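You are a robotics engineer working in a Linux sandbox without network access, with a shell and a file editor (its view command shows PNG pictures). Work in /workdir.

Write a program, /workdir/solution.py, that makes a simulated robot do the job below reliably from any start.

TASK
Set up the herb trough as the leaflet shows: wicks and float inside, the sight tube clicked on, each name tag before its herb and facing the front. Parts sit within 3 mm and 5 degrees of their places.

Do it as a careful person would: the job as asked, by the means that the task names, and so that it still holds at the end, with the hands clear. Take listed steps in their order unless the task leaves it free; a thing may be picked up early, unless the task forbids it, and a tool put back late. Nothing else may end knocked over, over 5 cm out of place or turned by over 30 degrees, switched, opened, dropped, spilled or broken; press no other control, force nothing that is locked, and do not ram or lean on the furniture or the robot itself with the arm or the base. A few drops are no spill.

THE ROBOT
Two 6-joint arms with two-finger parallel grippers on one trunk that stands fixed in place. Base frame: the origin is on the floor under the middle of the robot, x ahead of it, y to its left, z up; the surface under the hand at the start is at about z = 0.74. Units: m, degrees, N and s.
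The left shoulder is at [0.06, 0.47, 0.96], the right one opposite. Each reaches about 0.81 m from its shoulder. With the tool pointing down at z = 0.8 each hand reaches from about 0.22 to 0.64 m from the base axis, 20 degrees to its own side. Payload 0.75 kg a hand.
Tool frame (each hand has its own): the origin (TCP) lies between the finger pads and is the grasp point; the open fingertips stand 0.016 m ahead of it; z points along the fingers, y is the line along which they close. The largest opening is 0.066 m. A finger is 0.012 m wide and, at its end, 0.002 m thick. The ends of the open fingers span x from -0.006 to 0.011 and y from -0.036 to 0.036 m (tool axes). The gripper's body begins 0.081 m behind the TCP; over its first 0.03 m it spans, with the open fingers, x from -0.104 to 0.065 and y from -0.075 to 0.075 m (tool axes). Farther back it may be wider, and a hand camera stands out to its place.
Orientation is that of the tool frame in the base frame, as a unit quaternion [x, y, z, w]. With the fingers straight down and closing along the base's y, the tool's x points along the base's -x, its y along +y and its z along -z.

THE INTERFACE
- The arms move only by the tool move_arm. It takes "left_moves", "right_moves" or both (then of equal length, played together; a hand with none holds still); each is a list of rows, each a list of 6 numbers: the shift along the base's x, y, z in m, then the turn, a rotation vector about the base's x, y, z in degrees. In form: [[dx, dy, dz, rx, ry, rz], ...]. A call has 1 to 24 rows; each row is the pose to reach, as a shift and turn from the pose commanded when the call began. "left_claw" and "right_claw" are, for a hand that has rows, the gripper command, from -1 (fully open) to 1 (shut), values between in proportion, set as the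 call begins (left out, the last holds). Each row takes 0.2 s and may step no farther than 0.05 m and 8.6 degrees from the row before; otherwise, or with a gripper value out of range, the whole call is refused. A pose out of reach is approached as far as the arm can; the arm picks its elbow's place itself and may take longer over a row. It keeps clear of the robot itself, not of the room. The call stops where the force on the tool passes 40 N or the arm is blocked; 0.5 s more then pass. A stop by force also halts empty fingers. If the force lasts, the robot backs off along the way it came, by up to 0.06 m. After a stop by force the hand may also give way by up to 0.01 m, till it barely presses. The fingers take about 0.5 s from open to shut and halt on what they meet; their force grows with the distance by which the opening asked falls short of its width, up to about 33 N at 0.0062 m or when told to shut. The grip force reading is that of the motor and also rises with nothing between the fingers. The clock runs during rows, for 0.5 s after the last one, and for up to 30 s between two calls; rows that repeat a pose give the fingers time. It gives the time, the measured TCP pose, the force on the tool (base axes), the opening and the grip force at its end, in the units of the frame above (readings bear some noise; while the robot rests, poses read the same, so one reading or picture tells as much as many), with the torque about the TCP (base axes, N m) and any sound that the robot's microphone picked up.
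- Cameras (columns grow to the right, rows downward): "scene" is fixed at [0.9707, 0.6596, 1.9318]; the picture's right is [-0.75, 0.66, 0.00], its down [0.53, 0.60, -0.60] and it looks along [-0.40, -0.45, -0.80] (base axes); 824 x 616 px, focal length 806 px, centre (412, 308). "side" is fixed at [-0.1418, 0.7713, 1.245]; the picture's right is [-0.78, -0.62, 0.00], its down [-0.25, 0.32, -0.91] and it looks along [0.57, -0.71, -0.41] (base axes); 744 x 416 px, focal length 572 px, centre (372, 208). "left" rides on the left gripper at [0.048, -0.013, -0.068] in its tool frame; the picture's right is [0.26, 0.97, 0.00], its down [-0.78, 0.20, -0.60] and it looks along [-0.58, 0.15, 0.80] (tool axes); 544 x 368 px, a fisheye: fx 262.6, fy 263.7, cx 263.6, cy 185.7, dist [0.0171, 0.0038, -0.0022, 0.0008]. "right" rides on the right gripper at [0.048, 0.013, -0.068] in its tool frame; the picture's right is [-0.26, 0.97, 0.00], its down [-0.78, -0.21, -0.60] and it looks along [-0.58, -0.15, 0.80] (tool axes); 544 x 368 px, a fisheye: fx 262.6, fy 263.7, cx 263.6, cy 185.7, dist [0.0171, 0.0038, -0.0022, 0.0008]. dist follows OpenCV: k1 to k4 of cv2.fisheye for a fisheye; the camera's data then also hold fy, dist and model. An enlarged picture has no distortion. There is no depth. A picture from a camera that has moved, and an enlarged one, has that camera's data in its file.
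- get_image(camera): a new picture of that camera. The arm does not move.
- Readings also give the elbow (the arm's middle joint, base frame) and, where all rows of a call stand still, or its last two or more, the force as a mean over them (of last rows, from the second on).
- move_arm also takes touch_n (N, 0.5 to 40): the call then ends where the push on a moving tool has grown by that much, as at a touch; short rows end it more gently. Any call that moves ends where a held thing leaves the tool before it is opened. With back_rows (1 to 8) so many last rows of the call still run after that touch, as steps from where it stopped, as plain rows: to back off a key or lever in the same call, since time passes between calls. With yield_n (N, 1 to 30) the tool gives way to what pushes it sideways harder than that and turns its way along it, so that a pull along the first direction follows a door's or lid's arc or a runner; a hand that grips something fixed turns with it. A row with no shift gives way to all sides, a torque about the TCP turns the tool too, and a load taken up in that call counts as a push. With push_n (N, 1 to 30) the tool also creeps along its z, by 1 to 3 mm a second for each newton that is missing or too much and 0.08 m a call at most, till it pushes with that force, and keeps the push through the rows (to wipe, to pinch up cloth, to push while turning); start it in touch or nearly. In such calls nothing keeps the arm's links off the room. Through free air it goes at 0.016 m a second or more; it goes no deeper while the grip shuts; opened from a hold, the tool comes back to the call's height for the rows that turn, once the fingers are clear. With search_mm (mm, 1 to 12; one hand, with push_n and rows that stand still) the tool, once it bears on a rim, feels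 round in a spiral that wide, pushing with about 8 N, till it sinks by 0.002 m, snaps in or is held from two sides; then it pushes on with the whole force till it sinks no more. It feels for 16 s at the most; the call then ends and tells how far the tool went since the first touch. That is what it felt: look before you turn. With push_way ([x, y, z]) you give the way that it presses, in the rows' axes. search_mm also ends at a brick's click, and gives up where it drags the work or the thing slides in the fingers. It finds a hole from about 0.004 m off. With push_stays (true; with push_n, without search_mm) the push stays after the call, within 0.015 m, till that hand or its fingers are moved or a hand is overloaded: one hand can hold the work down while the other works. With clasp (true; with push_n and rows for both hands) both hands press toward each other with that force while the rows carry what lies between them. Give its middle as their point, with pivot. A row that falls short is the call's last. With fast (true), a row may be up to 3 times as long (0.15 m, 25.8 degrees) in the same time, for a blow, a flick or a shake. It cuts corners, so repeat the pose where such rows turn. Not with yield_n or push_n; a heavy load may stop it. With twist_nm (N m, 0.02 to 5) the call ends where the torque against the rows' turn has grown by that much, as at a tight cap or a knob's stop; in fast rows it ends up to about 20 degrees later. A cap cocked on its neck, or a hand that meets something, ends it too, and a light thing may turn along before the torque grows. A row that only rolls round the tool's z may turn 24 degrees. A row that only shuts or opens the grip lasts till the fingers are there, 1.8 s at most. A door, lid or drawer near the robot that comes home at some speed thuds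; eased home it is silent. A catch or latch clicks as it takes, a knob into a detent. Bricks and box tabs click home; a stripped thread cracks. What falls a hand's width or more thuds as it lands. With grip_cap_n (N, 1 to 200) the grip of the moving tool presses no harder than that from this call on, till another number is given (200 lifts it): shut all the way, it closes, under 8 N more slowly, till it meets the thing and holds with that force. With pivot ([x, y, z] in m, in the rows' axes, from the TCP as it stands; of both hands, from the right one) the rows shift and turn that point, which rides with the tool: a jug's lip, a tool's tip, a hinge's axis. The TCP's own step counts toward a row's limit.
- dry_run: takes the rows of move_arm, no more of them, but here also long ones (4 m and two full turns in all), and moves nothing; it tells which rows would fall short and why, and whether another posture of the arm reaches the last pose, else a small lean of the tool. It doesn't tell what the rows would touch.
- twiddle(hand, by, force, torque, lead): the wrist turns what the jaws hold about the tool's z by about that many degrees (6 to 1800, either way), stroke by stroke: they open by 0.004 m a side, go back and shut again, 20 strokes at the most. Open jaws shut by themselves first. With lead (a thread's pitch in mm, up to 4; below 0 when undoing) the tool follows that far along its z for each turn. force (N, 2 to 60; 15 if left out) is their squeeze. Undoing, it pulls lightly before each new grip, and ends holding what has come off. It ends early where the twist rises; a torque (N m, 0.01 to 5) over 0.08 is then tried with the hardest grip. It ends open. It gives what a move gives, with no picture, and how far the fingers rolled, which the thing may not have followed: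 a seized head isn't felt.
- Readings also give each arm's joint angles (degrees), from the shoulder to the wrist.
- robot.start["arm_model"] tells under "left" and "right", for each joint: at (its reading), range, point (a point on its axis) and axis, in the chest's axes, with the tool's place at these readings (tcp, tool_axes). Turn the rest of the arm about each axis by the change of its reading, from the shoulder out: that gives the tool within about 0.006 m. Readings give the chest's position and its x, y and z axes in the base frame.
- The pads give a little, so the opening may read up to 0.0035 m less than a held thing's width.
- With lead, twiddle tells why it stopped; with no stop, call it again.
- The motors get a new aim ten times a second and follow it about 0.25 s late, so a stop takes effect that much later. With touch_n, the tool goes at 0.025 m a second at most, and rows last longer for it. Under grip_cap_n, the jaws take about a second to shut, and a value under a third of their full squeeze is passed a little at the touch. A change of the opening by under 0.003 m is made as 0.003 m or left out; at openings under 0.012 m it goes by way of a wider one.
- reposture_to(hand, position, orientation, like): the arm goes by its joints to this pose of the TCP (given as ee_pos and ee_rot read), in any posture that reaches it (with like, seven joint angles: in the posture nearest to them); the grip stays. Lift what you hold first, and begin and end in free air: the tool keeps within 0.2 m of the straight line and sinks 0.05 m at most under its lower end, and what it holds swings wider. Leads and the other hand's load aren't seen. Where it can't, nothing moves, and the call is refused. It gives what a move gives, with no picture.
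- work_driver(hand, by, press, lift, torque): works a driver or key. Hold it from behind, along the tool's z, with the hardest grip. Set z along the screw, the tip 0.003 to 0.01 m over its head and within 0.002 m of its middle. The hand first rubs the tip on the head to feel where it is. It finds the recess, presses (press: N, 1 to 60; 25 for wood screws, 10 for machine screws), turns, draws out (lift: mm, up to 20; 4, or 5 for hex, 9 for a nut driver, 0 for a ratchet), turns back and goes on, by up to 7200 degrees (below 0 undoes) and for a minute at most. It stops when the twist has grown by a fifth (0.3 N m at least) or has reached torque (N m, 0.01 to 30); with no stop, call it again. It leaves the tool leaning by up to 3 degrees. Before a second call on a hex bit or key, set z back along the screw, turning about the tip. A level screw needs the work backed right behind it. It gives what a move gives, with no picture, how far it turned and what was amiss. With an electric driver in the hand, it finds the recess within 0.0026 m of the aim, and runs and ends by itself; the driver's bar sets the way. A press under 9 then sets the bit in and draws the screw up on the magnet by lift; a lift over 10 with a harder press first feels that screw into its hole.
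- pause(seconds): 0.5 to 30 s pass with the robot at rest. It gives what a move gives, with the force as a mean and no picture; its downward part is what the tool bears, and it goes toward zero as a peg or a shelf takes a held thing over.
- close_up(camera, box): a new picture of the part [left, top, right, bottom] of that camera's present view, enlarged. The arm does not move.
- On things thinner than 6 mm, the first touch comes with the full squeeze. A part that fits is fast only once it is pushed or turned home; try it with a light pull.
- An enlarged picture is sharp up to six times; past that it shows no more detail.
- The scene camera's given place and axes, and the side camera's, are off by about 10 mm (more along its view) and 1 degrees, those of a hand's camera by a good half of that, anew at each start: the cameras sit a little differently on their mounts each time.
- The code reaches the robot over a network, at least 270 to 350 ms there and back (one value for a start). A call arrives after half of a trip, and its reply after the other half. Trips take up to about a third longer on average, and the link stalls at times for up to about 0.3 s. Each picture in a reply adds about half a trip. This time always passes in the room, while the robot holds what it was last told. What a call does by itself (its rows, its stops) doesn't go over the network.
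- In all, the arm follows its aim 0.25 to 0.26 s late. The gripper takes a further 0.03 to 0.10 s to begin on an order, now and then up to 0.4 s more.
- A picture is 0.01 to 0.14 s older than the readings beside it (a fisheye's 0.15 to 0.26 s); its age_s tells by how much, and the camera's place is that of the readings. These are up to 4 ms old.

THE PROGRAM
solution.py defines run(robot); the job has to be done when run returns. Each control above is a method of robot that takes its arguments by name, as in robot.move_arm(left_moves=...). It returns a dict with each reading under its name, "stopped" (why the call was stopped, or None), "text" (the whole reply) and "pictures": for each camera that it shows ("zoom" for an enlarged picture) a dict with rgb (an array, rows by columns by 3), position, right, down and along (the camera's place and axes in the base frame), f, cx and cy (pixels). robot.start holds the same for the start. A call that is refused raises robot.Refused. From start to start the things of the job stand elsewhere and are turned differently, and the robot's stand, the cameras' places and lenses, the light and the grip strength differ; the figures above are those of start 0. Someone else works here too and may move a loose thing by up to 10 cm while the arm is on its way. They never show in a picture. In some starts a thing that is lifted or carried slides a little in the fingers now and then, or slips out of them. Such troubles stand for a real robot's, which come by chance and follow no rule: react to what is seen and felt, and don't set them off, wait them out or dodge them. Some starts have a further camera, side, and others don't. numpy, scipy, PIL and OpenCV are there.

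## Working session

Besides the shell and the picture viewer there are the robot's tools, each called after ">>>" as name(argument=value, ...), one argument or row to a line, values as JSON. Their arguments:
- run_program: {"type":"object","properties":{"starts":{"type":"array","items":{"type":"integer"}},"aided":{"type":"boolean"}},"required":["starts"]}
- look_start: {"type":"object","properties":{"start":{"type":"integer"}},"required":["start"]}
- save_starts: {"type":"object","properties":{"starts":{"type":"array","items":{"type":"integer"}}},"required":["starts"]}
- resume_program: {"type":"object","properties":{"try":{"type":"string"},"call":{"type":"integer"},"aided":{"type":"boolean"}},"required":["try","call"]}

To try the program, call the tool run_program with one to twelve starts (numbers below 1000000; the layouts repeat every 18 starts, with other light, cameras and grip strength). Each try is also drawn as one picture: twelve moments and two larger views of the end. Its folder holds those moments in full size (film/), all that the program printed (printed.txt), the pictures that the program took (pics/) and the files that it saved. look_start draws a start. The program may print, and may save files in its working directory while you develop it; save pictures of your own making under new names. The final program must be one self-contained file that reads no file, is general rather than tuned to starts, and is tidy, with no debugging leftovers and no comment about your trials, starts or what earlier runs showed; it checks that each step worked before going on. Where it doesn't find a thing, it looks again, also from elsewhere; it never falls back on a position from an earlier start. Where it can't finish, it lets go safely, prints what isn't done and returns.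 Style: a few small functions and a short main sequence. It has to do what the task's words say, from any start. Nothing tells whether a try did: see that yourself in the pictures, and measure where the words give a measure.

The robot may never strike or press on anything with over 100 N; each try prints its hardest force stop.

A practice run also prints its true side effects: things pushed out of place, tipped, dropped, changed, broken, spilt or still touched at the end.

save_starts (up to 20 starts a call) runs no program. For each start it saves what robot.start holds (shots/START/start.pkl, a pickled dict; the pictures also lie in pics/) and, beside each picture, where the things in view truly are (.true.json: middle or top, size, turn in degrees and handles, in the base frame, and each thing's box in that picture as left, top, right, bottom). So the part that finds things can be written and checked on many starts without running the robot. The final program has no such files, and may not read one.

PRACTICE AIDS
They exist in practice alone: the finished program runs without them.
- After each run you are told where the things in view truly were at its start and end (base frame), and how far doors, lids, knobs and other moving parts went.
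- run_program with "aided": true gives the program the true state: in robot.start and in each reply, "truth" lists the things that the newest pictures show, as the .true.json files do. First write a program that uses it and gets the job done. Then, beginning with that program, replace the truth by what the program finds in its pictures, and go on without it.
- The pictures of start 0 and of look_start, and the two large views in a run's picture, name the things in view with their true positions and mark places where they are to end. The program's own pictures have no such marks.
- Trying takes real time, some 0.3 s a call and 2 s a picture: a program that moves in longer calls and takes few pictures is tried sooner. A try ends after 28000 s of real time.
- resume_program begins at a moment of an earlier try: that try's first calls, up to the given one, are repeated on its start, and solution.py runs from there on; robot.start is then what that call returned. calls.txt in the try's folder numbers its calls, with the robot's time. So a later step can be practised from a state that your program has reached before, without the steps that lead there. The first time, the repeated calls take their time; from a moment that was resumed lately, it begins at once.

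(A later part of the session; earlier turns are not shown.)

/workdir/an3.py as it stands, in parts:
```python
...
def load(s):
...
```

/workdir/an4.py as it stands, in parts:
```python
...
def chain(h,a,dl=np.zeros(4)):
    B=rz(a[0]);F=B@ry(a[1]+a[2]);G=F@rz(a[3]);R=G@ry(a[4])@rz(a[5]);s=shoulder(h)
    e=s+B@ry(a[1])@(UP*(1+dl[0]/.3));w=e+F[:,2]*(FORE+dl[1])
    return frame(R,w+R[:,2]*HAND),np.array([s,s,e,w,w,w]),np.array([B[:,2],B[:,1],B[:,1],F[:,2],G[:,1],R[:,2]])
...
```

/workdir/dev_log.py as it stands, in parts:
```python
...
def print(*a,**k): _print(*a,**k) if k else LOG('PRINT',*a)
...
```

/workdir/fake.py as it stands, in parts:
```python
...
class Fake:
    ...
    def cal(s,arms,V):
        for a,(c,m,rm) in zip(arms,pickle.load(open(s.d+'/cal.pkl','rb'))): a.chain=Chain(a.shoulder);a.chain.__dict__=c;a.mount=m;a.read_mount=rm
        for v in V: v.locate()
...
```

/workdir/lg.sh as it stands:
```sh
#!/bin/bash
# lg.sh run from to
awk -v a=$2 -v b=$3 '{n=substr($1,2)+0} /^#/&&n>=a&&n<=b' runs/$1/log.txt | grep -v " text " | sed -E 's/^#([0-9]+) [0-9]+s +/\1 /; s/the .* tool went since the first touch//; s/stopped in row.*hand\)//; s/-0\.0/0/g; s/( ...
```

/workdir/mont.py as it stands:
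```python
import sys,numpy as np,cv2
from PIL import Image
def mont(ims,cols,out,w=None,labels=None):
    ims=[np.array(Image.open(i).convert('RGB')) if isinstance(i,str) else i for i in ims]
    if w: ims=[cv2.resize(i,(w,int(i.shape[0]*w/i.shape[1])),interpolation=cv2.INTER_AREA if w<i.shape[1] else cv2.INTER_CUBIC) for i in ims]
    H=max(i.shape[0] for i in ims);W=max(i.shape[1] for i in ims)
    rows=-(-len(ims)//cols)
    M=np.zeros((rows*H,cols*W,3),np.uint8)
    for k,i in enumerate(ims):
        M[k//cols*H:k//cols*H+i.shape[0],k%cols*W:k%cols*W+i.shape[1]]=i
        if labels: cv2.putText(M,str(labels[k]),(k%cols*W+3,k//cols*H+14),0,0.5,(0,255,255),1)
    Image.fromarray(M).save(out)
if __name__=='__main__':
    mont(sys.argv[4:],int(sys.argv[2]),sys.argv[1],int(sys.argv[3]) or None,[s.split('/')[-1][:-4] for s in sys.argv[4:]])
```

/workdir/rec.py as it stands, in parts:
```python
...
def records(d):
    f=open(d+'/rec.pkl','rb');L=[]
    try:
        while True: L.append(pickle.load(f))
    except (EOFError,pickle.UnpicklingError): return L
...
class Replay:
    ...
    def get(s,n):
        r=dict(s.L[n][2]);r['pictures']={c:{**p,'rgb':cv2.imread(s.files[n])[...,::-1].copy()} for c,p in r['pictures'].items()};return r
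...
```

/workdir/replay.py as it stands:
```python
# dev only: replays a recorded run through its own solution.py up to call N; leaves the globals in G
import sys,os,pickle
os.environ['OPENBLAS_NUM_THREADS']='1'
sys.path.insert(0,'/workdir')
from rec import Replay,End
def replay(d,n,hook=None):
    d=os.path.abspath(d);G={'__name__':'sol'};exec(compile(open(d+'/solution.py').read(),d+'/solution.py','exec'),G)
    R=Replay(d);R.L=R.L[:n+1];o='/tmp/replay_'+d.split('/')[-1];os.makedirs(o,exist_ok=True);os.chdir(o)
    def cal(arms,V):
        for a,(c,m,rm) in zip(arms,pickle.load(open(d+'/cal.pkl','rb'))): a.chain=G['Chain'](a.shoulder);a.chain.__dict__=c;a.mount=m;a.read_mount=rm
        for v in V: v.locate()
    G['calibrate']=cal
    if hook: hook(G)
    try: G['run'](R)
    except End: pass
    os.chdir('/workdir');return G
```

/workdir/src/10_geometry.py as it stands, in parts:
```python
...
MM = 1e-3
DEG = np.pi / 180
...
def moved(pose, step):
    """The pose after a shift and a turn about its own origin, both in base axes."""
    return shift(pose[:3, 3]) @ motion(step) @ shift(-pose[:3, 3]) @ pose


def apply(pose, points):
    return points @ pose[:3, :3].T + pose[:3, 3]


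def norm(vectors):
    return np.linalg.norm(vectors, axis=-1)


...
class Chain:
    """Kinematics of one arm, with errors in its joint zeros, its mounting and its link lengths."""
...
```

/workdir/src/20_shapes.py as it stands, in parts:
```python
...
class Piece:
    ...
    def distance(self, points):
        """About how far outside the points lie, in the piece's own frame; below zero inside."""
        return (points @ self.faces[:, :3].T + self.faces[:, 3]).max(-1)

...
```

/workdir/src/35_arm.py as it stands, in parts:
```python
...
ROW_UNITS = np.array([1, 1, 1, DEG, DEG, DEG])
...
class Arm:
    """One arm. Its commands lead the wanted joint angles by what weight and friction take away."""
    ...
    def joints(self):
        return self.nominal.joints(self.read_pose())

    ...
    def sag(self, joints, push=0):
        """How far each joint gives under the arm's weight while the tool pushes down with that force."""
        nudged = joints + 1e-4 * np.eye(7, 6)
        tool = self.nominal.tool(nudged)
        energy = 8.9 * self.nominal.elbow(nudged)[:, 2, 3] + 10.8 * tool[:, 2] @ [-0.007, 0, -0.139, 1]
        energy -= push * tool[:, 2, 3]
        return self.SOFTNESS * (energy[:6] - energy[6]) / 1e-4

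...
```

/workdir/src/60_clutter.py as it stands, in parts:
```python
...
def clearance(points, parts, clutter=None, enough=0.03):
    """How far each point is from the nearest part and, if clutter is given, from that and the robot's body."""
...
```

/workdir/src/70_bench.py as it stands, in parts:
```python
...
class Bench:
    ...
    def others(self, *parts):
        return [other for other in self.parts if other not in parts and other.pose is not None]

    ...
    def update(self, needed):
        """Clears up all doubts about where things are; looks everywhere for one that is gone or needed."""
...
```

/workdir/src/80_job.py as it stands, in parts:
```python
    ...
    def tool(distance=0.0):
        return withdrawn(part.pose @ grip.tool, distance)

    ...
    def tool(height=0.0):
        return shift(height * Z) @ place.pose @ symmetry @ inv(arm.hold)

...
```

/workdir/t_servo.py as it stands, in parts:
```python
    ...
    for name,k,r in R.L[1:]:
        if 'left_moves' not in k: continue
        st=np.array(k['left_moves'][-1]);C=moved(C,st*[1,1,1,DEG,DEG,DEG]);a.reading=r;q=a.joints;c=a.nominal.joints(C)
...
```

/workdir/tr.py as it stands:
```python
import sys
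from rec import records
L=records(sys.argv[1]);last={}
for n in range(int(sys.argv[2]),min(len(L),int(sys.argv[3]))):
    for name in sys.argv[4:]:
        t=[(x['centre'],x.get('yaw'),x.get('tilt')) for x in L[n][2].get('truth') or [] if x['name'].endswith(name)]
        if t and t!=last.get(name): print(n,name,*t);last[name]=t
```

View /tmp/m.png

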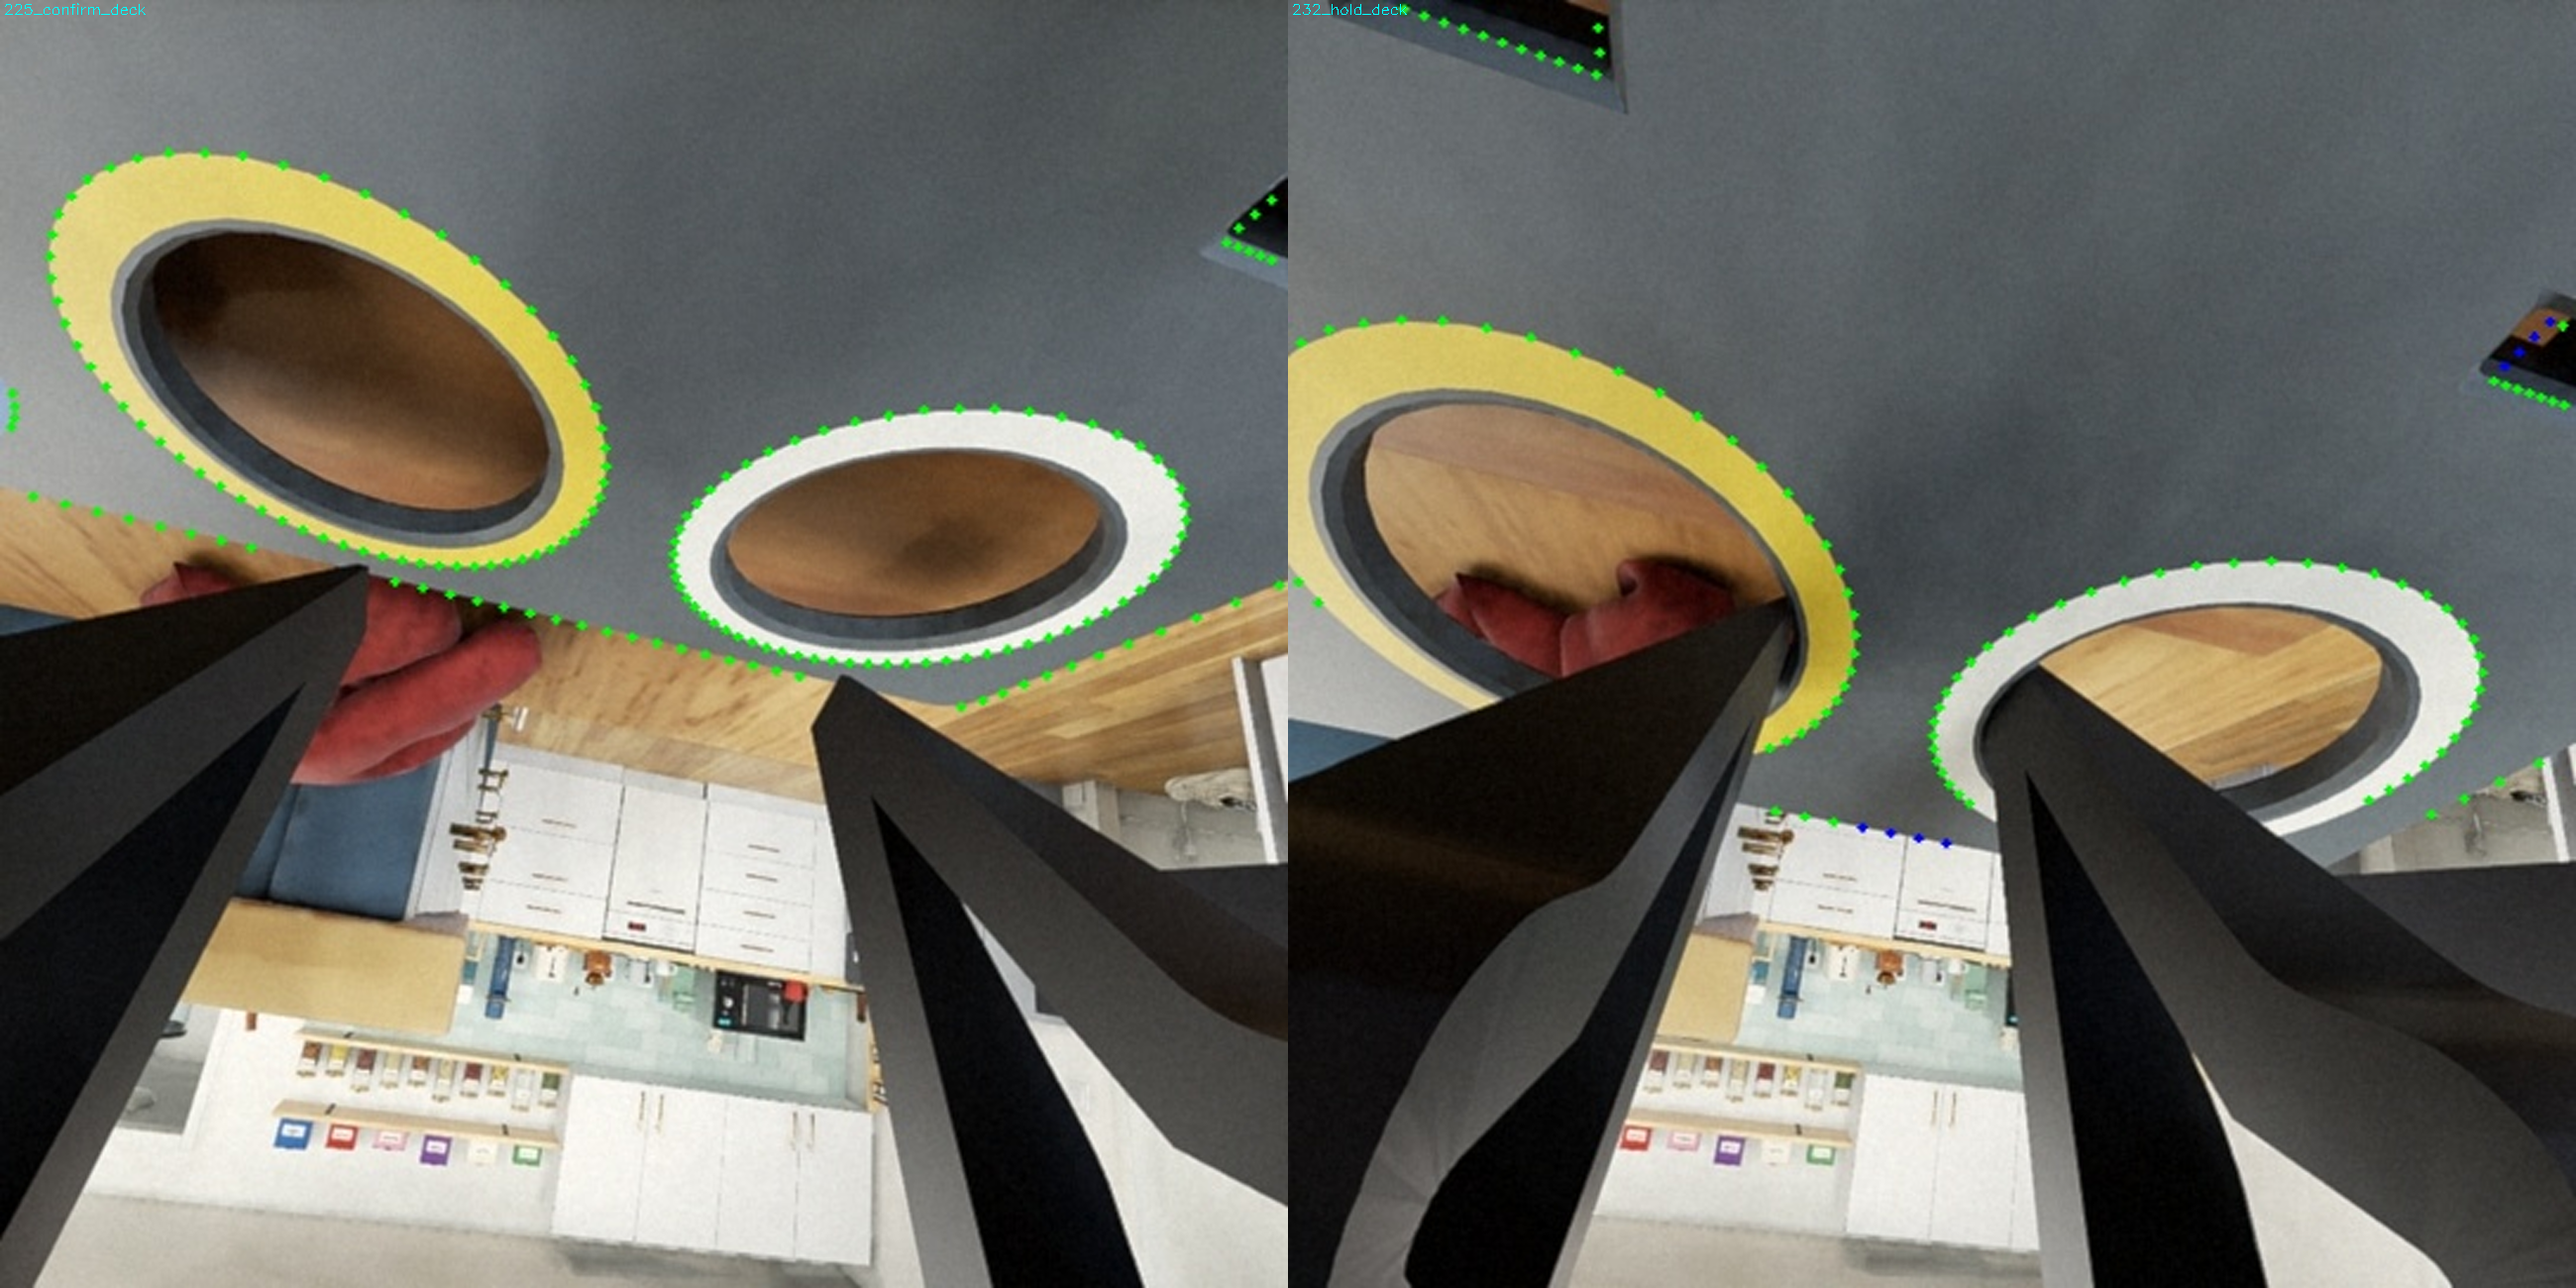

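```bash
cd /workdir; cat > t_48.py <<'E'
import sys,pickle
from replay import *
from rec import records
G=replay('runs/016_start48',232);globals().update({k:v for k,v in G.items() if k[0]!='_' and k!='print'});b=G['_D']['b']
a=b.arms[0];L=records('runs/016_start48');rows=np.array(L[233][1]['left_moves'])
for i,r in enumerate(rows):
    q=a.nominal.joints(moved(a.command,r*ROW_UNITS));q=q-a.sag(q);T=a.chain.tool(q)@a.hold;P=apply(T,b.deck.skin)
    print(i+1,(q/DEG).round(),T[:3,3].round(3),'tilt %.0f'%(np.arccos(T[2,2])/DEG),'low %.3f'%P[:,2].min(),'clear %.0f %.0f'%(clearance(P,b.others(b.deck),None,.1).min()/MM,b.clutter.distance(P).min()/MM))
print(L[233][2]['text'][:1500])
E
python3 t_48.py; grep "hold " runs/016_start48/log.txt | sed -E 's/^#([0-9]+) [0-9]+s +/\1 /; s/-0\.0/0/g; s/([ (|-])0\./\1./g' | awk '{printf "%s; ", $0}'
```

```text
1 [ -30.   30.  100.   33.   73. -133.] [0.496 0.358 0.808] tilt 18 low 0.797 clear 61 22
2 [ -30.   26.  101.   32.   76. -131.] [0.49  0.36  0.834] tilt 18 low 0.824 clear 63 49
3 [ -30.   22.  101.   32.   79. -130.] [0.483 0.362 0.86 ] tilt 18 low 0.850 clear 66 70
4 [ -31.   26.   95.   30.   79. -124.] [0.502 0.333 0.852] tilt 16 low 0.838 clear 47 70
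5 [ -32.   29.   89.   29.   80. -118.] [0.516 0.305 0.85 ] tilt 14 low 0.834 clear 39 69
6 [ -33.   32.   83.   28.   80. -112.] [0.529 0.277 0.848] tilt 13 low 0.832 clear 39 64
7 [ -34.   35.   78.   26.   81. -106.] [0.539 0.25  0.846] tilt 11 low 0.830 clear 31 60
8 [ -34.   38.   72.   25.   81. -100.] [0.548 0.222 0.845] tilt 10 low 0.829 clear 23 50
9 [-35.  41.  67.  24.  82. -94.] [0.554 0.196 0.844] tilt 9 low 0.829 clear 20 43
10 [-36.  44.  61.  22.  82. -89.] [0.559 0.169 0.843] tilt 8 low 0.830 clear 21 42
11 [-37.  47.  56.  21.  83. -83.] [0.562 0.144 0.843] tilt 7 low 0.829 clear 17 44
12 [-38.  49.  50.  20.  83. -77.] [0.563 0.12  0.842] tilt 6 low 0.830 clear 19 51
13 [-39.  52.  44.  19.  84. -71.] [0.562 0.096 0.842] tilt 5 low 0.831 clear 22 60
14 [-40.  55.  39.  17.  84. -65.] [0.559 0.074 0.842] tilt 4 low 0.832 clear 20 80
15 [-40.  58.  33.  16.  85. -59.] [0.555 0.053 0.842] tilt 4 low 0.834 clear 19 103
16 [-41.  61.  28.  15.  85. -53.] [0.549 0.034 0.842] tilt 3 low 0.836 clear 21 108
17 [-42.  64.  22.  13.  86. -48.] [0.542 0.016 0.843] tilt 2 low 0.839 clear 21 125
18 [-43.  67.  16.  12.  86. -42.] [0.534 0.    0.843] tilt 1 low 0.841 clear 18 131
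19 [-44.  69.  13.  11.  86. -36.] [ 0.524 -0.014  0.843] tilt 0 low 0.843 clear 15 139
20 [-44.  69.  13.  11.  86. -36.] [ 0.524 -0.014  0.843] tilt 0 low 0.843 clear 15 139
21 [-44.  69.  13.  11.  86. -36.] [ 0.524 -0.014  0.843] tilt 0 low 0.843 clear 15 139
time_s: 476.2
left_ee_pos: [0.5498, 0.1442, 0.8755]
left_ee_rot: [-0.21, 0.966, 0.08, 0.127]
left_contact_force: [-10.2, 7.9, -1.2]
left_moment: [-0.08, -0.03, 0.02]
left_finger_gap: 0.0
left_grip_force: 23.3
left_joint angles: [39.4, 54.8, 0.0, 38.6, -17.1, 84.9, 65.1]
left_elbow: [0.276, 0.2929, 1.0838]
right_ee_pos: [0.2814, -0.3986, 1.0188]
right_ee_rot: [-0.022, 1.0, 0.018, 0.005]
right_contact_force: [0.4, 1.1, -0.3]
right_moment: [-0.05, 0.06, -0.07]
right_finger_gap: 0.0655
right_grip_force: 0.1
right_joint angles: [16.2, -24.1, 0.0, 121.7, 1.9, 81.4, 13.4]
right_elbow: [-0.006, -0.4891, 1.2579]
left joints allow a turn about the tool's z of: [240.0, -110.0]
chest position: [0.0, 0.0001, 0.9601]
chest axes: [[1.0, 0.0, 0.0], [0.0, 1.0, 0.0], [0.0, 0.0, 1.0]]
stopped in row 15 (left hand): the held thing left the tool; the commanded pose is now the measured one
90 hold wick 1 .92 (-.1 .4 .1|-.3 .0 .1); 92 hold wick 1 .92 (.5 .2 -.4|-.1 .7 .0); 94 hold wick 1 .92 (0 .1 -.2|.0 -.1 0); 115 hold wick 1 .82 (.9 .3 0|-.2 .6 .1); 117 hold wick 1 .93 (.5 0 -.6|.1 .5 0); 119 hold wick 1 .93 (.1 -.1 0|.0 -.2 0); 140 hold wick 1 .93 (-.4 .2 .2|-.1 -.6 .1); 142 hold wick 1 .81 (.4 .0 -.2|0 .4 0); 144 hold wick 1 .93 (.1 -.1 -.3|.1 .1 0); 165 hold float 1 .97 (.3 .5 1.0|-.2 0 -.1); 167 hold float 1 .97 (.1 .1 -.1|.0 .2 0); 169 hold float 1 .97 (0 0 .1|.1 .1 0); 185 hold float 1 .97 (.9 .3 1.0|-.1 .4 .0); 187 hold float 1 .97 (.6 .2 -1.6|0 1.0 .0); 189 hold float 1 .85 (.0 .0 -.6|-.1 .1 .0); 203 hold float 1 .97 (-.9 -.3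 -1.9|.2 -.1 0); 205 hold float 1 .82 (-.1 .4 -.8|-.4 -.4 .1); 232 hold deck 1 .85 (.8 .5 7.8|-.1 -17.6 .2); 
```

```bash
cd /workdir; ./lg.sh 016_start50 275 535 110 | grep -v " confirm .* 6 " | head -70; python3 tr.py runs/016_start50 287 535 deck trough | head -40
```

```text
279 confirm trough 3 .73 (.8 -2.1 .1|0 0 -.3)
279 confirm trough 3 .71 (0 .0 .0|0 0 0)
279 find trough .63 ([0.448, -.107, .778], '')
287 confirm trough 3 .72 (.2 .1 .2|.1 -.3 .1)
287 confirm trough 3 .73 (.1 0 .0|.0 -.1 .0)
287 plan deck 3.7 l w31 l45/e91>l45/e41 [0.448, -.107, .798]
287 room [3.7] 0 []
290 confirm deck 1 .99 (.4 .1 0|-.2 .0 .1)
295 at (.3 .7 .5|-.2 .3 .2) [-1.  1. -1.]
296 grip gap 30.2 33.3
298 hold deck 1 .87 (-.7 -.4 .1|.4 -.1 0)
300 hold deck 1 .62 (.5 0 -.3|.3 -.3 .3)
302 hold deck 1 .68 (.5 -.1 -.6|.2 -.1 .2)
307 above (-.1 -.1 37.3|.2 .1 .3) [ 3. -6. -1.]
313 down (.3 -.5 12.2|.1 .1 .2) [ 1. -.  1.] -3.3 0 -2.5 -.7 -.5 .5
313 above (.3 -.5 12.2|.1 .1 .2) [ 1. -.  1.]
316 down (2.0 -1.6 9.3|-.5 -.5 .3) [ 1. -2.  4.] 1.0 3.7 7.3
317 feel : [0024, .0006, 0056] : it sank and bears again, or is held from two sides; the commanded pose is now
317 down (-.5 -1.5 5.6|-1.4 -.9 .2) [  4. -11.   1.]
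318 feel : [0.0033, .0002, 0018]
318 down (1.5 -2.9 6.4|-2.5 -2.7 -1.0) [ 4. -5.  6.]
320 hold deck 1 .60 (2.9 .6 1.5|-1.7 2.7 1.9)
322 hold deck 1 .63 (.0 -.1 .0|-.1 -.1 0)
330 above (-.9 3.4 31.4|.5 .7 .3) [ 1. -2. -6.]
335 down (2.4 -.3 17.3|-.8 -.1 .7) [-.  3.  2.] -1.1 1.8 4.7 3.0 3.7
342 above (-.2 -.4 13.3|0 -.1 -.1) [-2.  4.  5.]
344 down (2.2 -1.8 13.3|-.4 -.9 .1) [-2.  4.  6.] 3.4 7.0
345 feel : [0.001, 0022, 0079] : it sank and bears again, or is held from two sides; the commanded pose is now
345 down (1.3 -3.8 4.2|.2 -1.8 -.8) [-2.  3.  1.]
346 feel : [0047, .003, .0009]
346 down (-2.2 -2.8 8.6|-1.5 -4.2 -.8) [-4.  7. 11.]
347 PRINT Trying again: the deck slipped from the fingers.
358 confirm trough 3 .85 (-.3 -3.7 .0|-.3 .2 .3)
358 confirm trough 3 .85 (-.4 -.2 -.1|-.1 .4 0)
366 confirm trough 3 .81 (.5 .3 0|.2 -.4 -.2)
366 confirm deck 3 .00 (.0 .0 .0|.0 .0 .0)
366 find deck .50 None
425 confirm basil pot 3 .95 (-.1 -.2 -.2|.0 .0 .2)
425 confirm chives pot 5 .94 (.2 0 -.3|0 0 0)
425 confirm chives tag 5 .95 (.1 -.1 -.1|.0 .0 .1)
425 find deck .50 None
475 confirm basil pot 4 .95 (-.1 .1 -.1|.0 .0 .0)
475 confirm chives pot 5 .93 (-.1 -.2 .1|.0 -.1 -.1)
475 find deck .50 None
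533 confirm basil pot 3 .97 (-.1 .0 -.1|.0 .0 .0)
533 confirm chives tag 5 .95 (.0 .2 0|.0 .0 .1)
533 find deck .98 ([0.448, -.115, .809], '')
533 holds deck (4.4 -.6 -.5|.3 .1 .2)
533 plan deck 1.0 r w31 l0/e70>l0/e68 [0.448, -.11, .798]
287 deck ([0.447, 0.265, 0.768], -2.0, 0)
287 trough ([0.45, -0.11, 0.777], -86.0, 0)
296 deck ([0.447, 0.264, 0.768], -2.0, 0)
297 deck ([0.447, 0.264, 0.796], -2.0, 0)
299 deck ([0.45, -0.109, 0.861], -86.0, 0)
300 deck ([0.45, -0.11, 0.861], -86.0, 0)
301 deck ([0.449, -0.11, 0.859], -86.0, 0)
303 deck ([0.45, -0.112, 0.848], -85.0, 0)
304 deck ([0.45, -0.111, 0.848], -85.0, 0)
305 deck ([0.45, -0.109, 0.848], -85.0, 1)
306 deck ([0.45, -0.112, 0.85], -85.0, 0)
307 deck ([0.45, -0.111, 0.847], -85.0, 0)
308 deck ([0.45, -0.109, 0.839], -85.0, 1)
309 deck ([0.45, -0.11, 0.838], -85.0, 1)
310 deck ([0.45, -0.11, 0.832], -85.0, 1)
311 deck ([0.45, -0.11, 0.829], -85.0, 1)
312 deck ([0.45, -0.11, 0.825], -85.0, 1)
313 deck ([0.45, -0.111, 0.822], -85.0, 0)
314 deck ([0.45, -0.111, 0.819], -85.0, 0)
315 deck ([0.451, -0.111, 0.818], -85.0, 0)
316 deck ([0.452, -0.112, 0.818], -85.0, 0)
317 deck ([0.449, -0.111, 0.814], -85.0, 2)
317 trough ([0.449, -0.11, 0.777], -86.0, 0)
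318 deck ([0.452, -0.113, 0.809], -86.0, 0)
318 trough ([0.451, -0.112, 0.777], -86.0, 0)
319 deck ([0.45, -0.11, 0.848], -86.0, 1)
321 deck ([0.446, -0.109, 0.851], -85.0, 1)
323 deck ([0.447, -0.109, 0.844], -85.0, 1)
324 deck ([0.448, -0.11, 0.844], -85.0, 1)
325 deck ([0.449, -0.111, 0.845], -85.0, 0)
326 deck ([0.45, -0.109, 0.845], -84.0, 1)
327 deck ([0.45, -0.11, 0.845], -85.0, 0)
328 deck ([0.451, -0.111, 0.847], -85.0, 1)
329 deck ([0.45, -0.11, 0.844], -85.0, 1)
330 deck ([0.449, -0.107, 0.841], -85.0, 1)
331 deck ([0.452, -0.109, 0.837], -84.0, 0)
332 deck ([0.452, -0.11, 0.836], -84.0, 0)
333 deck ([0.453, -0.111, 0.835], -84.0, 1)
334 deck ([0.453, -0.11, 0.831], -84.0, 3)
335 deck ([0.452, -0.11, 0.829], -84.0, 4)
```

```bash
cd /workdir; cat > big.py <<'E'
import re,glob,sys,numpy as np
for f in sorted(sum([glob.glob('runs/%s_*/log.txt'%a) for a in sys.argv[1:]],[])):
    out=[]
    for l in open(f):
        m=re.match(r'#(\d+) \d+s +hold (.*) 1 ([\d.]+) \((.*)\|(.*)\)',l)
        if m:
            p=np.array(m[4].split(),float);r=np.array(m[5].split(),float)
            if abs(p).max()>4 or abs(r).max()>5 or float(m[3])<.5: out.append('%s %s %s(%s|%s)'%(m[1],m[2],m[3],' '.join('%d'%x for x in p),' '.join('%d'%x for x in r)))
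        if 'slipped' in l: out.append(l.split()[0]+' SLIP '+l.split('the ')[1].split(' slip')[0])
    print(f[5:16],*out,sep='; ')
E
python3 big.py 015 016; ./lg.sh 016_start53 100 660 100 | grep -B14 -A3 "does not reach"
```

```text
015_start19; 145 wick 0.00(0 0 0|0 0 0); 353 sight tube 0.91(2 0 0|0 6 0); 355 sight tube 0.96(4 0 -1|0 5 0)
015_start20; 537 basil tag 0.00(0 0 0|0 0 0); 606 sage tag 0.85(3 0 8|0 1 0)
015_start21; 201 deck 0.93(3 0 4|0 11 0)
015_start23; 289 deck 0.00(0 0 0|0 0 0); #290 SLIP deck; 479 basil pot 0.57(-1 0 1|1 10 1); 482 basil pot 0.00(0 0 0|0 0 0); 484 basil pot 0.00(0 0 0|0 0 0)
015_start24
015_start27; #236 SLIP deck; #265 SLIP deck; #324 SLIP deck
015_start28
015_start29; 211 float 0.97(4 0 -1|0 2 0)
015_start31; 385 basil pot 0.54(-1 11 -3|-15 0 0); #386 SLIP basil pot
015_start32
015_start33; 240 deck 0.87(4 0 5|0 14 0)
015_start35
016_start36
016_start40
016_start42; 328 sight tube 0.95(4 0 0|0 5 0)
016_start43; 200 deck 0.69(8 1 3|-3 1 6); #201 SLIP deck; 365 chives pot 0.91(-1 0 5|0 0 0); 400 chives pot 0.82(1 0 5|0 1 0)
016_start44; #340 SLIP sage pot
016_start45; 273 sight tube 0.90(7 0 -5|0 14 0)
016_start46
016_start48; 232 deck 0.85(0 0 7|0 -17 0); #233 SLIP deck
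016_start50; #347 SLIP deck; 634 sight tube 0.90(8 0 -2|0 14 0)
016_start51
016_start52
016_start53; 341 sight tube 0.72(6 -2 0|3 33 -1); 519 sage pot 0.00(0 0 0|0 0 0); 522 sage pot 0.00(0 0 0|0 0 0); 524 sage pot 0.00(0 0 0|0 0 0)
338 feel : [0.0065, .0062, 0084] : it sank and bears again, or is held from two sides; the commanded
338 down (12.2 9.1 .8|2.1 -3.2 .2) [-9. -5. -1.]
339 feel : [0036, 0034, 0009]
339 down (13.4 8.3 -.2|4.2 -5.9 1.1) [12. 11. 11.]
341 hold sight tube 1 .72 (6.6 -2.8 .2|3.1 33.9 -1.0)
341 confirm deck 1 .81 (-5.5 -12.2 .2|.2 -.3 -2.1)
343 hold sight tube 1 .82 (1.7 -.8 -1.1|.4 2.0 .4)
343 confirm deck 1 .58 (-5.2 -2.2 -1.0|.1 .2 -1.0)
345 hold sight tube 1 .88 (.6 -.2 -.6|.0 .5 .2)
347 hold sight tube 1 .86 (.1 .0 -.2|-.1 -.2 .2)
353 above (-1.3 -.9 1.8|.4 .4 .5) [2. 4. 1.]
354 down (.2 .6 .9|.4 0 -.2) [ -6. -12.  13.] 3.8
358 confirm sight tube 1 .76 (-10.2 -2.9 .2|.8 -1.6 16.2)
358 holds sight tube (-10.8 -3.3 .2|1.1 -1.5 -3.8)
358 PRINT Trying again: the right arm does not reach there.
369 confirm deck 3 .99 (-1.2 -1.6 .4|-.3 -.2 -.5)
369 confirm deck 3 .99 (.1 .0 -.1|-.1 -.4 0)
376 confirm deck 3 .92 (1.5 -.8 .2|-.1 .1 -.2)
```

```bash
cd /workdir; cat > seg.py <<'E'
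import re,glob,sys
# seg.py run part : the log from the last move of a part on
for f in sorted(glob.glob('runs/%s*/log.txt'%sys.argv[1])):
    L=[l.rstrip() for l in open(f)];I=[i for i,l in enumerate(L) if 'plan '+sys.argv[2] in l and l.count('[')==1]
    if not I: continue
    print('==',f[5:16])
    for l in L[I[0]:]:
        if ' plan ' in l and sys.argv[2] not in l: break
        if any(k in l for k in sys.argv[3].split(',')):
            l=re.sub(r'^#(\d+) \d+s +',r'\1 ',l);l=re.sub(r'the .* tool went since the first touch|; the commanded.*| cpu.*|'+sys.argv[2]+' ','',l).replace('-0.0','0');l=re.sub(r'([ (|-])0\.',r'\1.',l);l=re.sub(r'\[ *(-?\d*)\. +(-?\d*)\. +(-?\d*)\.\]',r'F\1,\2,\3',l);print(l[:100])
E
python3 seg.py 016 "sight tube" plan,above,down,feel,holds,PRINT | head -120
```

```text
== 016_start40
233 plan 1.0 r w22 l0/e64>l0/e58 [0.517, -.176, .813]
252 above (.2 -.1 9.2|.2 .1 .0) F-2,-1,-2
254 down (1.8 1.0 8.5|.5 -.3 .0) F-1,-,8 3.5 7.4
255 feel : [0048, 0034, 0081] stopped in row 3 (right hand): it sank and bears again, or is held fro
255 down (-1.5 -2.0 .5|1.1 -2.6 .3) F-4,-2,-1 heard: snap
259 holds (.0 -1.6 .7|.0 0 -.3)
259 holds (.0 -1.6 .7|.0 0 -.3)
== 016_start42
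304 plan 1.0 r w22 l0/e72>l0/e60 [0.494, -.142, .813]
319 above (.4 -.2 13.0|.1 -.1 -.1) F1,2,4
322 down (2.8 1.2 8.6|.4 -.6 .1) F2,1,9 .4 3.8 7.6
323 feel : [0.0047, .0038, 0062] stopped in row 3 (right hand): it sank and bears again, or is held 
323 down (8.2 5.6 2.4|.9 -1.4 -.1) F-5,-3,1
324 feel : [0024, 005, 0002]
324 down (9.3 2.8 1.7|2.4 -3.7 -.4) F-6,-5,8
336 above (-2.3 2.0 5.6|0 .3 .3) F9,8,-2
338 down (.5 2.4 1.9|.3 -.4 .2) F-3,-2,15 heard: snap 1.5 4.9
342 holds (0 -1.1 .6|.0 -.1 -.5)
342 holds (0 -1.1 .6|.0 -.1 -.5)
== 016_start43
296 plan 1.0 r w22 l0/e67>l0/e58 [0.519, -.171, .813]
314 above (0 -.6 12.0|0 .0 0) F-1,-1,
316 down (3.0 -.1 8.7|.3 -.5 -.1) F4,2,8 2.7 6.7
317 feel : [0.0023, .0001, 0097] stopped in row 3 (right hand): it sank and bears again, or is held 
317 down (6.6 .7 -1.3|.8 -1.6 -.1) F-2,-1,3
318 feel : [0008, 0003, 0016] stopped in row 3 (right hand): it sank and bears again, or is held fro
318 down (8.4 1.4 -3.1|1.5 -3.9 .1) F6,4,2 heard: snap
322 holds (.0 -.9 .3|-.1 -.1 -.8)
322 holds (.0 -.9 .3|-.1 -.1 -.8)
== 016_start44
244 plan 1.0 r w22 l0/e60>l0/e75 [0.47, -.172, .814]
262 above (.1 -.3 12.6|-.3 -.1 .0) F0,1,3
266 down (-.2 .7 1.9|.1 -.2 0) F,1,10 .2 3.3 1.3 4.9
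267 down (-.4 .5 1.1|.1 -.4 .0) F-3,-2,17 heard: snap
271 holds (-.4 -1.1 .5|-.1 0 .2)
271 holds (-.4 -1.1 .5|-.1 0 .2)
== 016_start45
249 plan 1.1 r w22 l19/e59>l20/e54 [0.573, -.121, .813]
266 above (.2 -.1 12.2|-.2 .2 -.1) F1,1,3
269 down (4.1 -.5 7.5|.1 -.8 .0) F4,3,7 .5 3.7 6.7
270 feel : [0.0047, .0031, 0066] stopped in row 3 (right hand): it sank and bears again, or is held 
270 down (10.4 3.1 1.2|1.0 -2.8 .3) F-2,-,2
271 feel : [0035, 0038, 0004]
271 down (10.5 1.8 .7|2.7 -5.2 .7) F-5,-4,10
283 above (-.1 -.3 9.3|-.5 -.5 -.4) F1,-,2
286 down (1.0 .7 -.5|-.4 -.4 .3) F-2,-2,11 heard: snap -4.2 -.1 2.5
290 holds (.0 -1.2 .5|.2 .1 -.2)
290 holds (.0 -1.2 .5|.2 .1 -.2)
== 016_start46
365 plan 1.0 r w22 l0/e69>l0/e63 [0.468, -.127, .813]
381 above (-.1 .2 11.4|.4 .3 .0) F4,3,-1
383 down (1.2 -.6 8.4|.4 -.5 -.1) F-,-1,10 1.7 6.6
384 feel : [004, 0013, 0081] stopped in row 3 (right hand): it sank and bears again, or is held from
384 down (-1.3 -1.4 .4|.9 -2.4 -.6) F-3,-2,-1 heard: snap
388 holds (0 -1.2 .6|0 -.1 -.1)
388 holds (0 -1.2 .6|0 -.1 -.1)
== 016_start50
607 plan 1.0 r w22 l0/e82>l0/e83 [0.477, -.232, .813]
627 above (.5 .2 12.7|0 .2 .2) F-2,-2,-1
630 down (3.7 .2 9.0|.3 -.9 .4) F3,2,12 .9 4.4 8.1
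631 feel : [0033, 0029, 0069] stopped in row 3 (right hand): it sank and bears again, or is held fro
631 down (1.8 -1.6 2.0|1.4 -2.8 .2) F-1,-1,3
632 feel : [0027, 007, 0003]
632 down (2.9 -7.4 2.0|2.4 -5.2 -.6) F2,-2,10
644 above (-1.8 -1.4 6.6|-.2 .6 0) F6,2,-
646 down (4.9 .3 -3.0|0 -1.0 .5) F2,,18 heard: snap 3.9 -.1
650 holds (.2 -.5 .5|.1 .1 -.1)
650 holds (.2 -.5 .5|.1 .1 -.1)
== 016_start51
281 plan 1.0 r w22 l0/e66>l0/e67 [0.459, -.128, .814]
298 above (-.5 -.6 10.4|-.2 .2 0) F-4,-3,-1
300 down (1.9 1.5 10.2|.5 -.5 -.1) F1,1,12 4.3 8.7
301 feel : [0039, 0026, 0083] stopped in row 3 (right hand): it sank and bears again, or is held fro
301 down (-.8 .3 1.8|2.2 -2.2 .3) F1,,2 heard: snap
305 holds (-.4 -1.1 1.3|.0 .0 .2)
305 holds (-.4 -1.1 1.3|.0 .0 .2)
== 016_start52
280 plan 1.0 r w22 l9/e67>l9/e55 [0.563, -.174, .813]
296 above (.3 .5 12.0|0 -.1 .1) F4,1,2
299 down (1.7 1.3 8.7|.2 -.4 .2) F1,-1,10 .6 4.2 8.0
300 feel : [0013, 0029, 0079] stopped in row 3 (right hand): it sank and bears again, or is held fro
300 down (3.6 -.4 1.1|1.6 -4.5 .3) F-5,-3,1 heard: snap
304 holds (.1 -1.1 .0|.0 .2 -.1)
304 holds (.1 -1.1 .0|.0 .2 -.1)
== 016_start53
318 plan 1.0 r w22 l10/e58>l9/e53 [0.547, -.131, .813]
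335 above (.1 -.2 10.6|-.2 .1 .0) F-8,-5,-1
337 down (3.9 1.6 9.0|.3 -1.0 .1) F5,4,8 3.5 7.5
338 feel : [0.0065, .0062, 0084] stopped in row 3 (right hand): it sank and bears again, or is held 
338 down (12.2 9.1 .8|2.1 -3.2 .2) F-9,-5,-1
339 feel : [0036, 0034, 0009]
339 down (13.4 8.3 -.2|4.2 -5.9 1.1) F12,11,11
353 above (-1.3 -.9 1.8|.4 .4 .5) F2,4,1
354 down (.2 .6 .9|.4 0 -.2) F-6,-12,13 3.8
358 holds (-10.8 -3.3 .2|1.1 -1.5 -3.8)
358 PRINT Trying again: the right arm does not reach there.
376 plan 1.0 r w22 l-5/e55>l-5/e56 [0.529, -.148, .813]
396 above (.1 -.5 11.6|-.1 .3 .1) F2,1,3
399 down (1.4 .2 1.2|.2 -.3 .1) F1,1,6 1.0 .6 4.2
400 down (1.0 .2 -.2|.2 -.4 .3) F5,5,17 heard: snap
404 holds (.2 -.2 .3|.0 -.1 -.3)
404 holds (.2 -.2 .3|.0 -.1 -.3)
```

```bash
cd /workdir; cat > t_low.py <<'E'
import re,glob,sys,pickle,collections
from fake import *
from builtins import print
from rec import records
H=collections.defaultdict(list);S=collections.defaultdict(list)
for d in sorted(sum([glob.glob('runs/%s_*'%a) for a in sys.argv[1:]],[])):
    L=records(d);cal=pickle.load(open(d+'/cal.pkl','rb'))
    class R: start=L[0][2]
    arms={n:Arm(R,n) for n in('left','right')}
    for a,(c,m,rm) in zip(arms.values(),cal): a.chain=Chain(a.shoulder);a.chain.__dict__=c
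    part=None;lines=open(d+'/log.txt').readlines()
    for i,l in enumerate(lines):
        m=re.match(r'#(\d+) \d+s +holds (.*) \((.*)\|(.*)\)',l)
        if m: H[m[2].split()[-1]].append(np.array((m[3]+' '+m[4]).split(),float))
        m=re.match(r'#(\d+) \d+s +plan (\D*) ',l)
        if m: part=m[2].split()[-1]
        m=re.match(r'#(\d+) \d+s +above \((.*)\|(.*?)\)',l)
        if m and ' down ' in lines[i+1]:
            n=int(m[1]);e=np.array(m[2].split(),float);n2=int(lines[i+1].split()[0][1:]);a=arms['left' if 'left_moves' in L[n+1][1] else 'right']
            def P(k): a.reading=L[k][2];return apply(a.tool,np.array([0,0,.04]))/MM
            E=np.array([e+P(k)-P(n) for k in range(n,n2+1)])
            if e[2]>6: S[part].append(E)
            if part=='tube': print(d[-2:],n,*['(%.1f %.1f %.1f)'%tuple(x) for x in E])
for k,v in H.items(): print(k,len(v),np.median(v,0).round(1),(1.48*np.median(abs(v-np.median(v,0)),0)).round(1))
for k,v in S.items():
    for j in (0,1,2):
        E=np.array([e[j] for e in v if len(e)>j]);print(k,j,len(E),E.mean(0).round(1),E.std(0).round(1))
E
python3 t_low.py 016
```

```text
40 227 (-0.3 0.7 4.1) (1.1 0.3 1.1) (1.2 0.3 1.1)
40 252 (0.2 -0.1 9.2) (1.2 0.6 8.7) (1.8 1.0 8.5)
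42 298 (-1.0 -0.8 4.7) (-0.6 0.4 1.9) (-0.4 0.1 1.8)
42 319 (0.4 -0.2 13.0) (0.7 -0.4 9.4) (2.4 1.0 8.8) (2.8 1.2 8.6)
42 336 (-2.3 2.0 5.6) (-0.9 2.3 2.9) (0.5 2.4 2.0)
43 290 (0.2 0.6 4.6) (1.1 0.9 1.2) (1.2 0.8 1.2)
43 314 (0.0 -0.6 12.0) (0.2 -0.8 9.7) (3.0 -0.0 8.7)
44 238 (0.1 -0.4 4.2) (0.1 -0.2 0.9) (0.1 -0.3 0.3)
44 262 (0.1 -0.3 12.6) (0.2 -0.0 8.9) (0.2 0.3 8.0) (-0.5 0.5 2.1) (-0.2 0.7 1.8)
45 243 (1.0 -0.9 4.6) (1.0 -0.1 1.1) (1.1 -0.1 1.1)
45 266 (0.2 -0.1 12.2) (0.5 -0.5 8.9) (1.7 -0.4 8.4) (3.9 -0.4 7.7)
45 283 (-0.1 -0.3 9.3) (-1.4 0.2 0.7) (-0.4 0.7 0.9) (0.9 0.9 -0.5)
46 359 (-0.6 0.3 3.7) (-0.4 0.3 1.2) (-0.2 0.1 1.2)
46 381 (-0.1 0.2 11.4) (1.0 -0.6 8.3) (1.2 -0.5 8.4)
50 602 (0.5 1.6 1.8) (0.4 1.7 1.5)
50 627 (0.5 0.2 12.7) (1.4 -0.4 9.7) (2.6 -0.1 9.2) (3.7 0.2 9.1)
50 644 (-1.8 -1.4 6.6) (2.4 -0.7 5.9) (4.8 0.4 -2.7)
51 275 (0.4 0.3 4.0) (-0.2 0.7 1.8) (-0.1 0.6 1.7)
51 298 (-0.5 -0.6 10.4) (1.7 1.2 10.2) (1.9 1.4 10.2)
52 274 (0.7 0.7 3.0) (0.1 0.7 0.8) (0.3 0.4 0.7)
52 296 (0.3 0.5 12.0) (0.5 0.6 8.8) (1.2 0.8 8.7) (1.7 1.3 8.7)
53 312 (0.9 0.2 4.0) (-0.5 -0.8 1.0) (-1.2 0.4 -0.4)
53 335 (0.1 -0.2 10.6) (2.8 0.5 9.7) (3.9 1.6 9.2)
53 353 (-1.3 -0.9 1.8) (0.3 0.4 0.9)
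53 396 (0.1 -0.5 11.6) (1.3 -1.0 7.8) (0.7 -0.5 2.5) (1.3 0.1 1.2)
wick 105 [0.2 0.2 0.3 0.  0.  0. ] [0.3 0.4 0.1 0.  0.1 0.3]
float 44 [ 0.3 -0.2  0.  -0.1  0.   0.1] [0.4 0.7 0.1 0.1 0.1 0. ]
deck 21 [ 0.3 -0.3 -0.2 -0.1  0.   0.1] [0.9 0.6 0.3 0.4 0.1 0.3]
tube 31 [ 0.  -0.9  0.5  0.   0.  -0.1] [0.3 0.4 0.3 0.  0.1 0.3]
pot 92 [-0.3  0.7  1.5 -0.1  0.   0. ] [0.4 0.4 0.6 0.1 0.1 0. ]
tag 96 [-0.1  0.5  0.3  0.   0.   0.1] [0.4 0.4 0.4 0.1 0.1 0.3]
wick 0 33 [ 0.1 -0.  14.2] [0.5 0.4 0.9]
wick 1 33 [ 0.1 -0.2 10.2] [0.9 0.7 1.8]
wick 2 33 [ 0.3 -0.2  7.6] [1.2 0.9 3.1]
float 0 12 [ 0.1 -0.  15.3] [0.3 0.5 0.9]
float 1 12 [ 0.5  0.5 11.6] [1.  0.6 2.3]
float 2 12 [0.7 0.6 8. ] [1.6 0.8 3.8]
deck 0 24 [-0.2  0.2 25.5] [ 0.5  0.9 13.5]
deck 1 24 [-0.2  0.6 20.7] [ 0.9  1.4 12.6]
deck 2 24 [-0.   0.2 18.1] [ 1.1  1.4 11.6]
tube 0 13 [-0.  -0.3 11. ] [0.6 0.5 1.7]
tube 1 13 [ 1.  -0.1  8.2] [1.  0.6 2.4]
tube 2 13 [1.9 0.4 6.8] [1.4 0.7 3.8]
pot 0 30 [ 0.  -0.2 39.3] [0.5 0.4 1.1]
pot 1 30 [-0.1 -0.2 33.6] [1.1 1.  2.9]
pot 2 30 [ 0.2 -0.  29.8] [1.1 0.8 2.3]
cpu 0 1 [-0.2  0.2 15.8] [0. 0. 0.]
cpu 1 1 [ 0.5  1.1 12.4] [0. 0. 0.]
cpu 2 1 [ 1.2  1.1 12.1] [0. 0. 0.]
tag 0 35 [-0.   0.  16.2] [0.4 0.5 1.1]
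tag 1 35 [ 0.2  0.1 12. ] [0.8 0.9 1.7]
tag 2 35 [0.4 0.1 8.1] [0.7 0.7 2. ]
```

```bash
cd /workdir; cat > t_tru.py <<'E'
import glob,numpy as np,collections
from rec import records
O=collections.defaultdict(list)
for d in sorted(glob.glob('runs/01[3-6]_*')):
    try: L=records(d)
    except: continue
    if 'set up' not in open(d+'/log.txt').read(): continue
    T={}
    for e in L:
        for x in e[2].get('truth') or []: T[x['name']]=np.array(x['centre'])
    if 'sage pot' not in T: continue
    a=(T['sage pot']+T['sage name tag']-T['basil pot']-T['basil name tag'])[:2];a/=np.linalg.norm(a);R=np.array([a,[-a[1],a[0]]])
    o=np.mean([T[h+' pot'][:2] for h in('basil','chives','sage')],0)
    for k in T:
        if 'board' not in k and 'wick' not in k and np.linalg.norm(T[k][:2]-o)<.2: O[k].append(R@(T[k][:2]-o)*1000+[-20,14])
for k,v in O.items(): print(k,len(v),np.mean(v,0).round(2),np.std(v,0).round(2))
E
python3 t_tru.py; ls runs/016_start40/dbg | sed -n '/^2[34]/p' | tr '\n' ' '
```

```text
herb trough 17 [ 0.53 -0.88] [0.85 0.92]
trough deck 17 [ 0.3  -0.52] [0.47 0.48]
basil pot 17 [-99.78  13.9 ] [0.48 0.31]
basil name tag 17 [-99.65 -40.54] [0.62 0.47]
chives pot 17 [-20.22  14.14] [0.43 0.38]
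chives name tag 17 [-19.84 -40.51] [0.43 0.5 ]
sage pot 17 [60.   13.95] [0.44 0.22]
sage name tag 17 [ 60.26 -40.59] [0.63 0.43]
gauge float 17 [118.47  21.09] [0.85 0.85]
sight tube 17 [118.18  21.39] [0.33 0.71]
233_confirm_sighttube.jpg 236_confirm_sighttube.jpg 243_hold_sighttube.jpg 245_confirm_deck.jpg 245_hold_sighttube.jpg 247_confirm_deck.jpg 247_hold_sighttube.jpg 
```

```bash
cd /workdir; python3 mont.py /tmp/m.png 3 520 runs/016_start40/dbg/24[57]_confirm_deck.jpg runs/016_start40/dbg/247_hold_sighttube.jpg $(ls runs/016_start53/dbg/3[23]*_confirm_deck.jpg | tail -2) $(ls runs/016_start53/dbg/3[23]*_hold_sighttube.jpg | tail -1)
```

```text
(no output)
```

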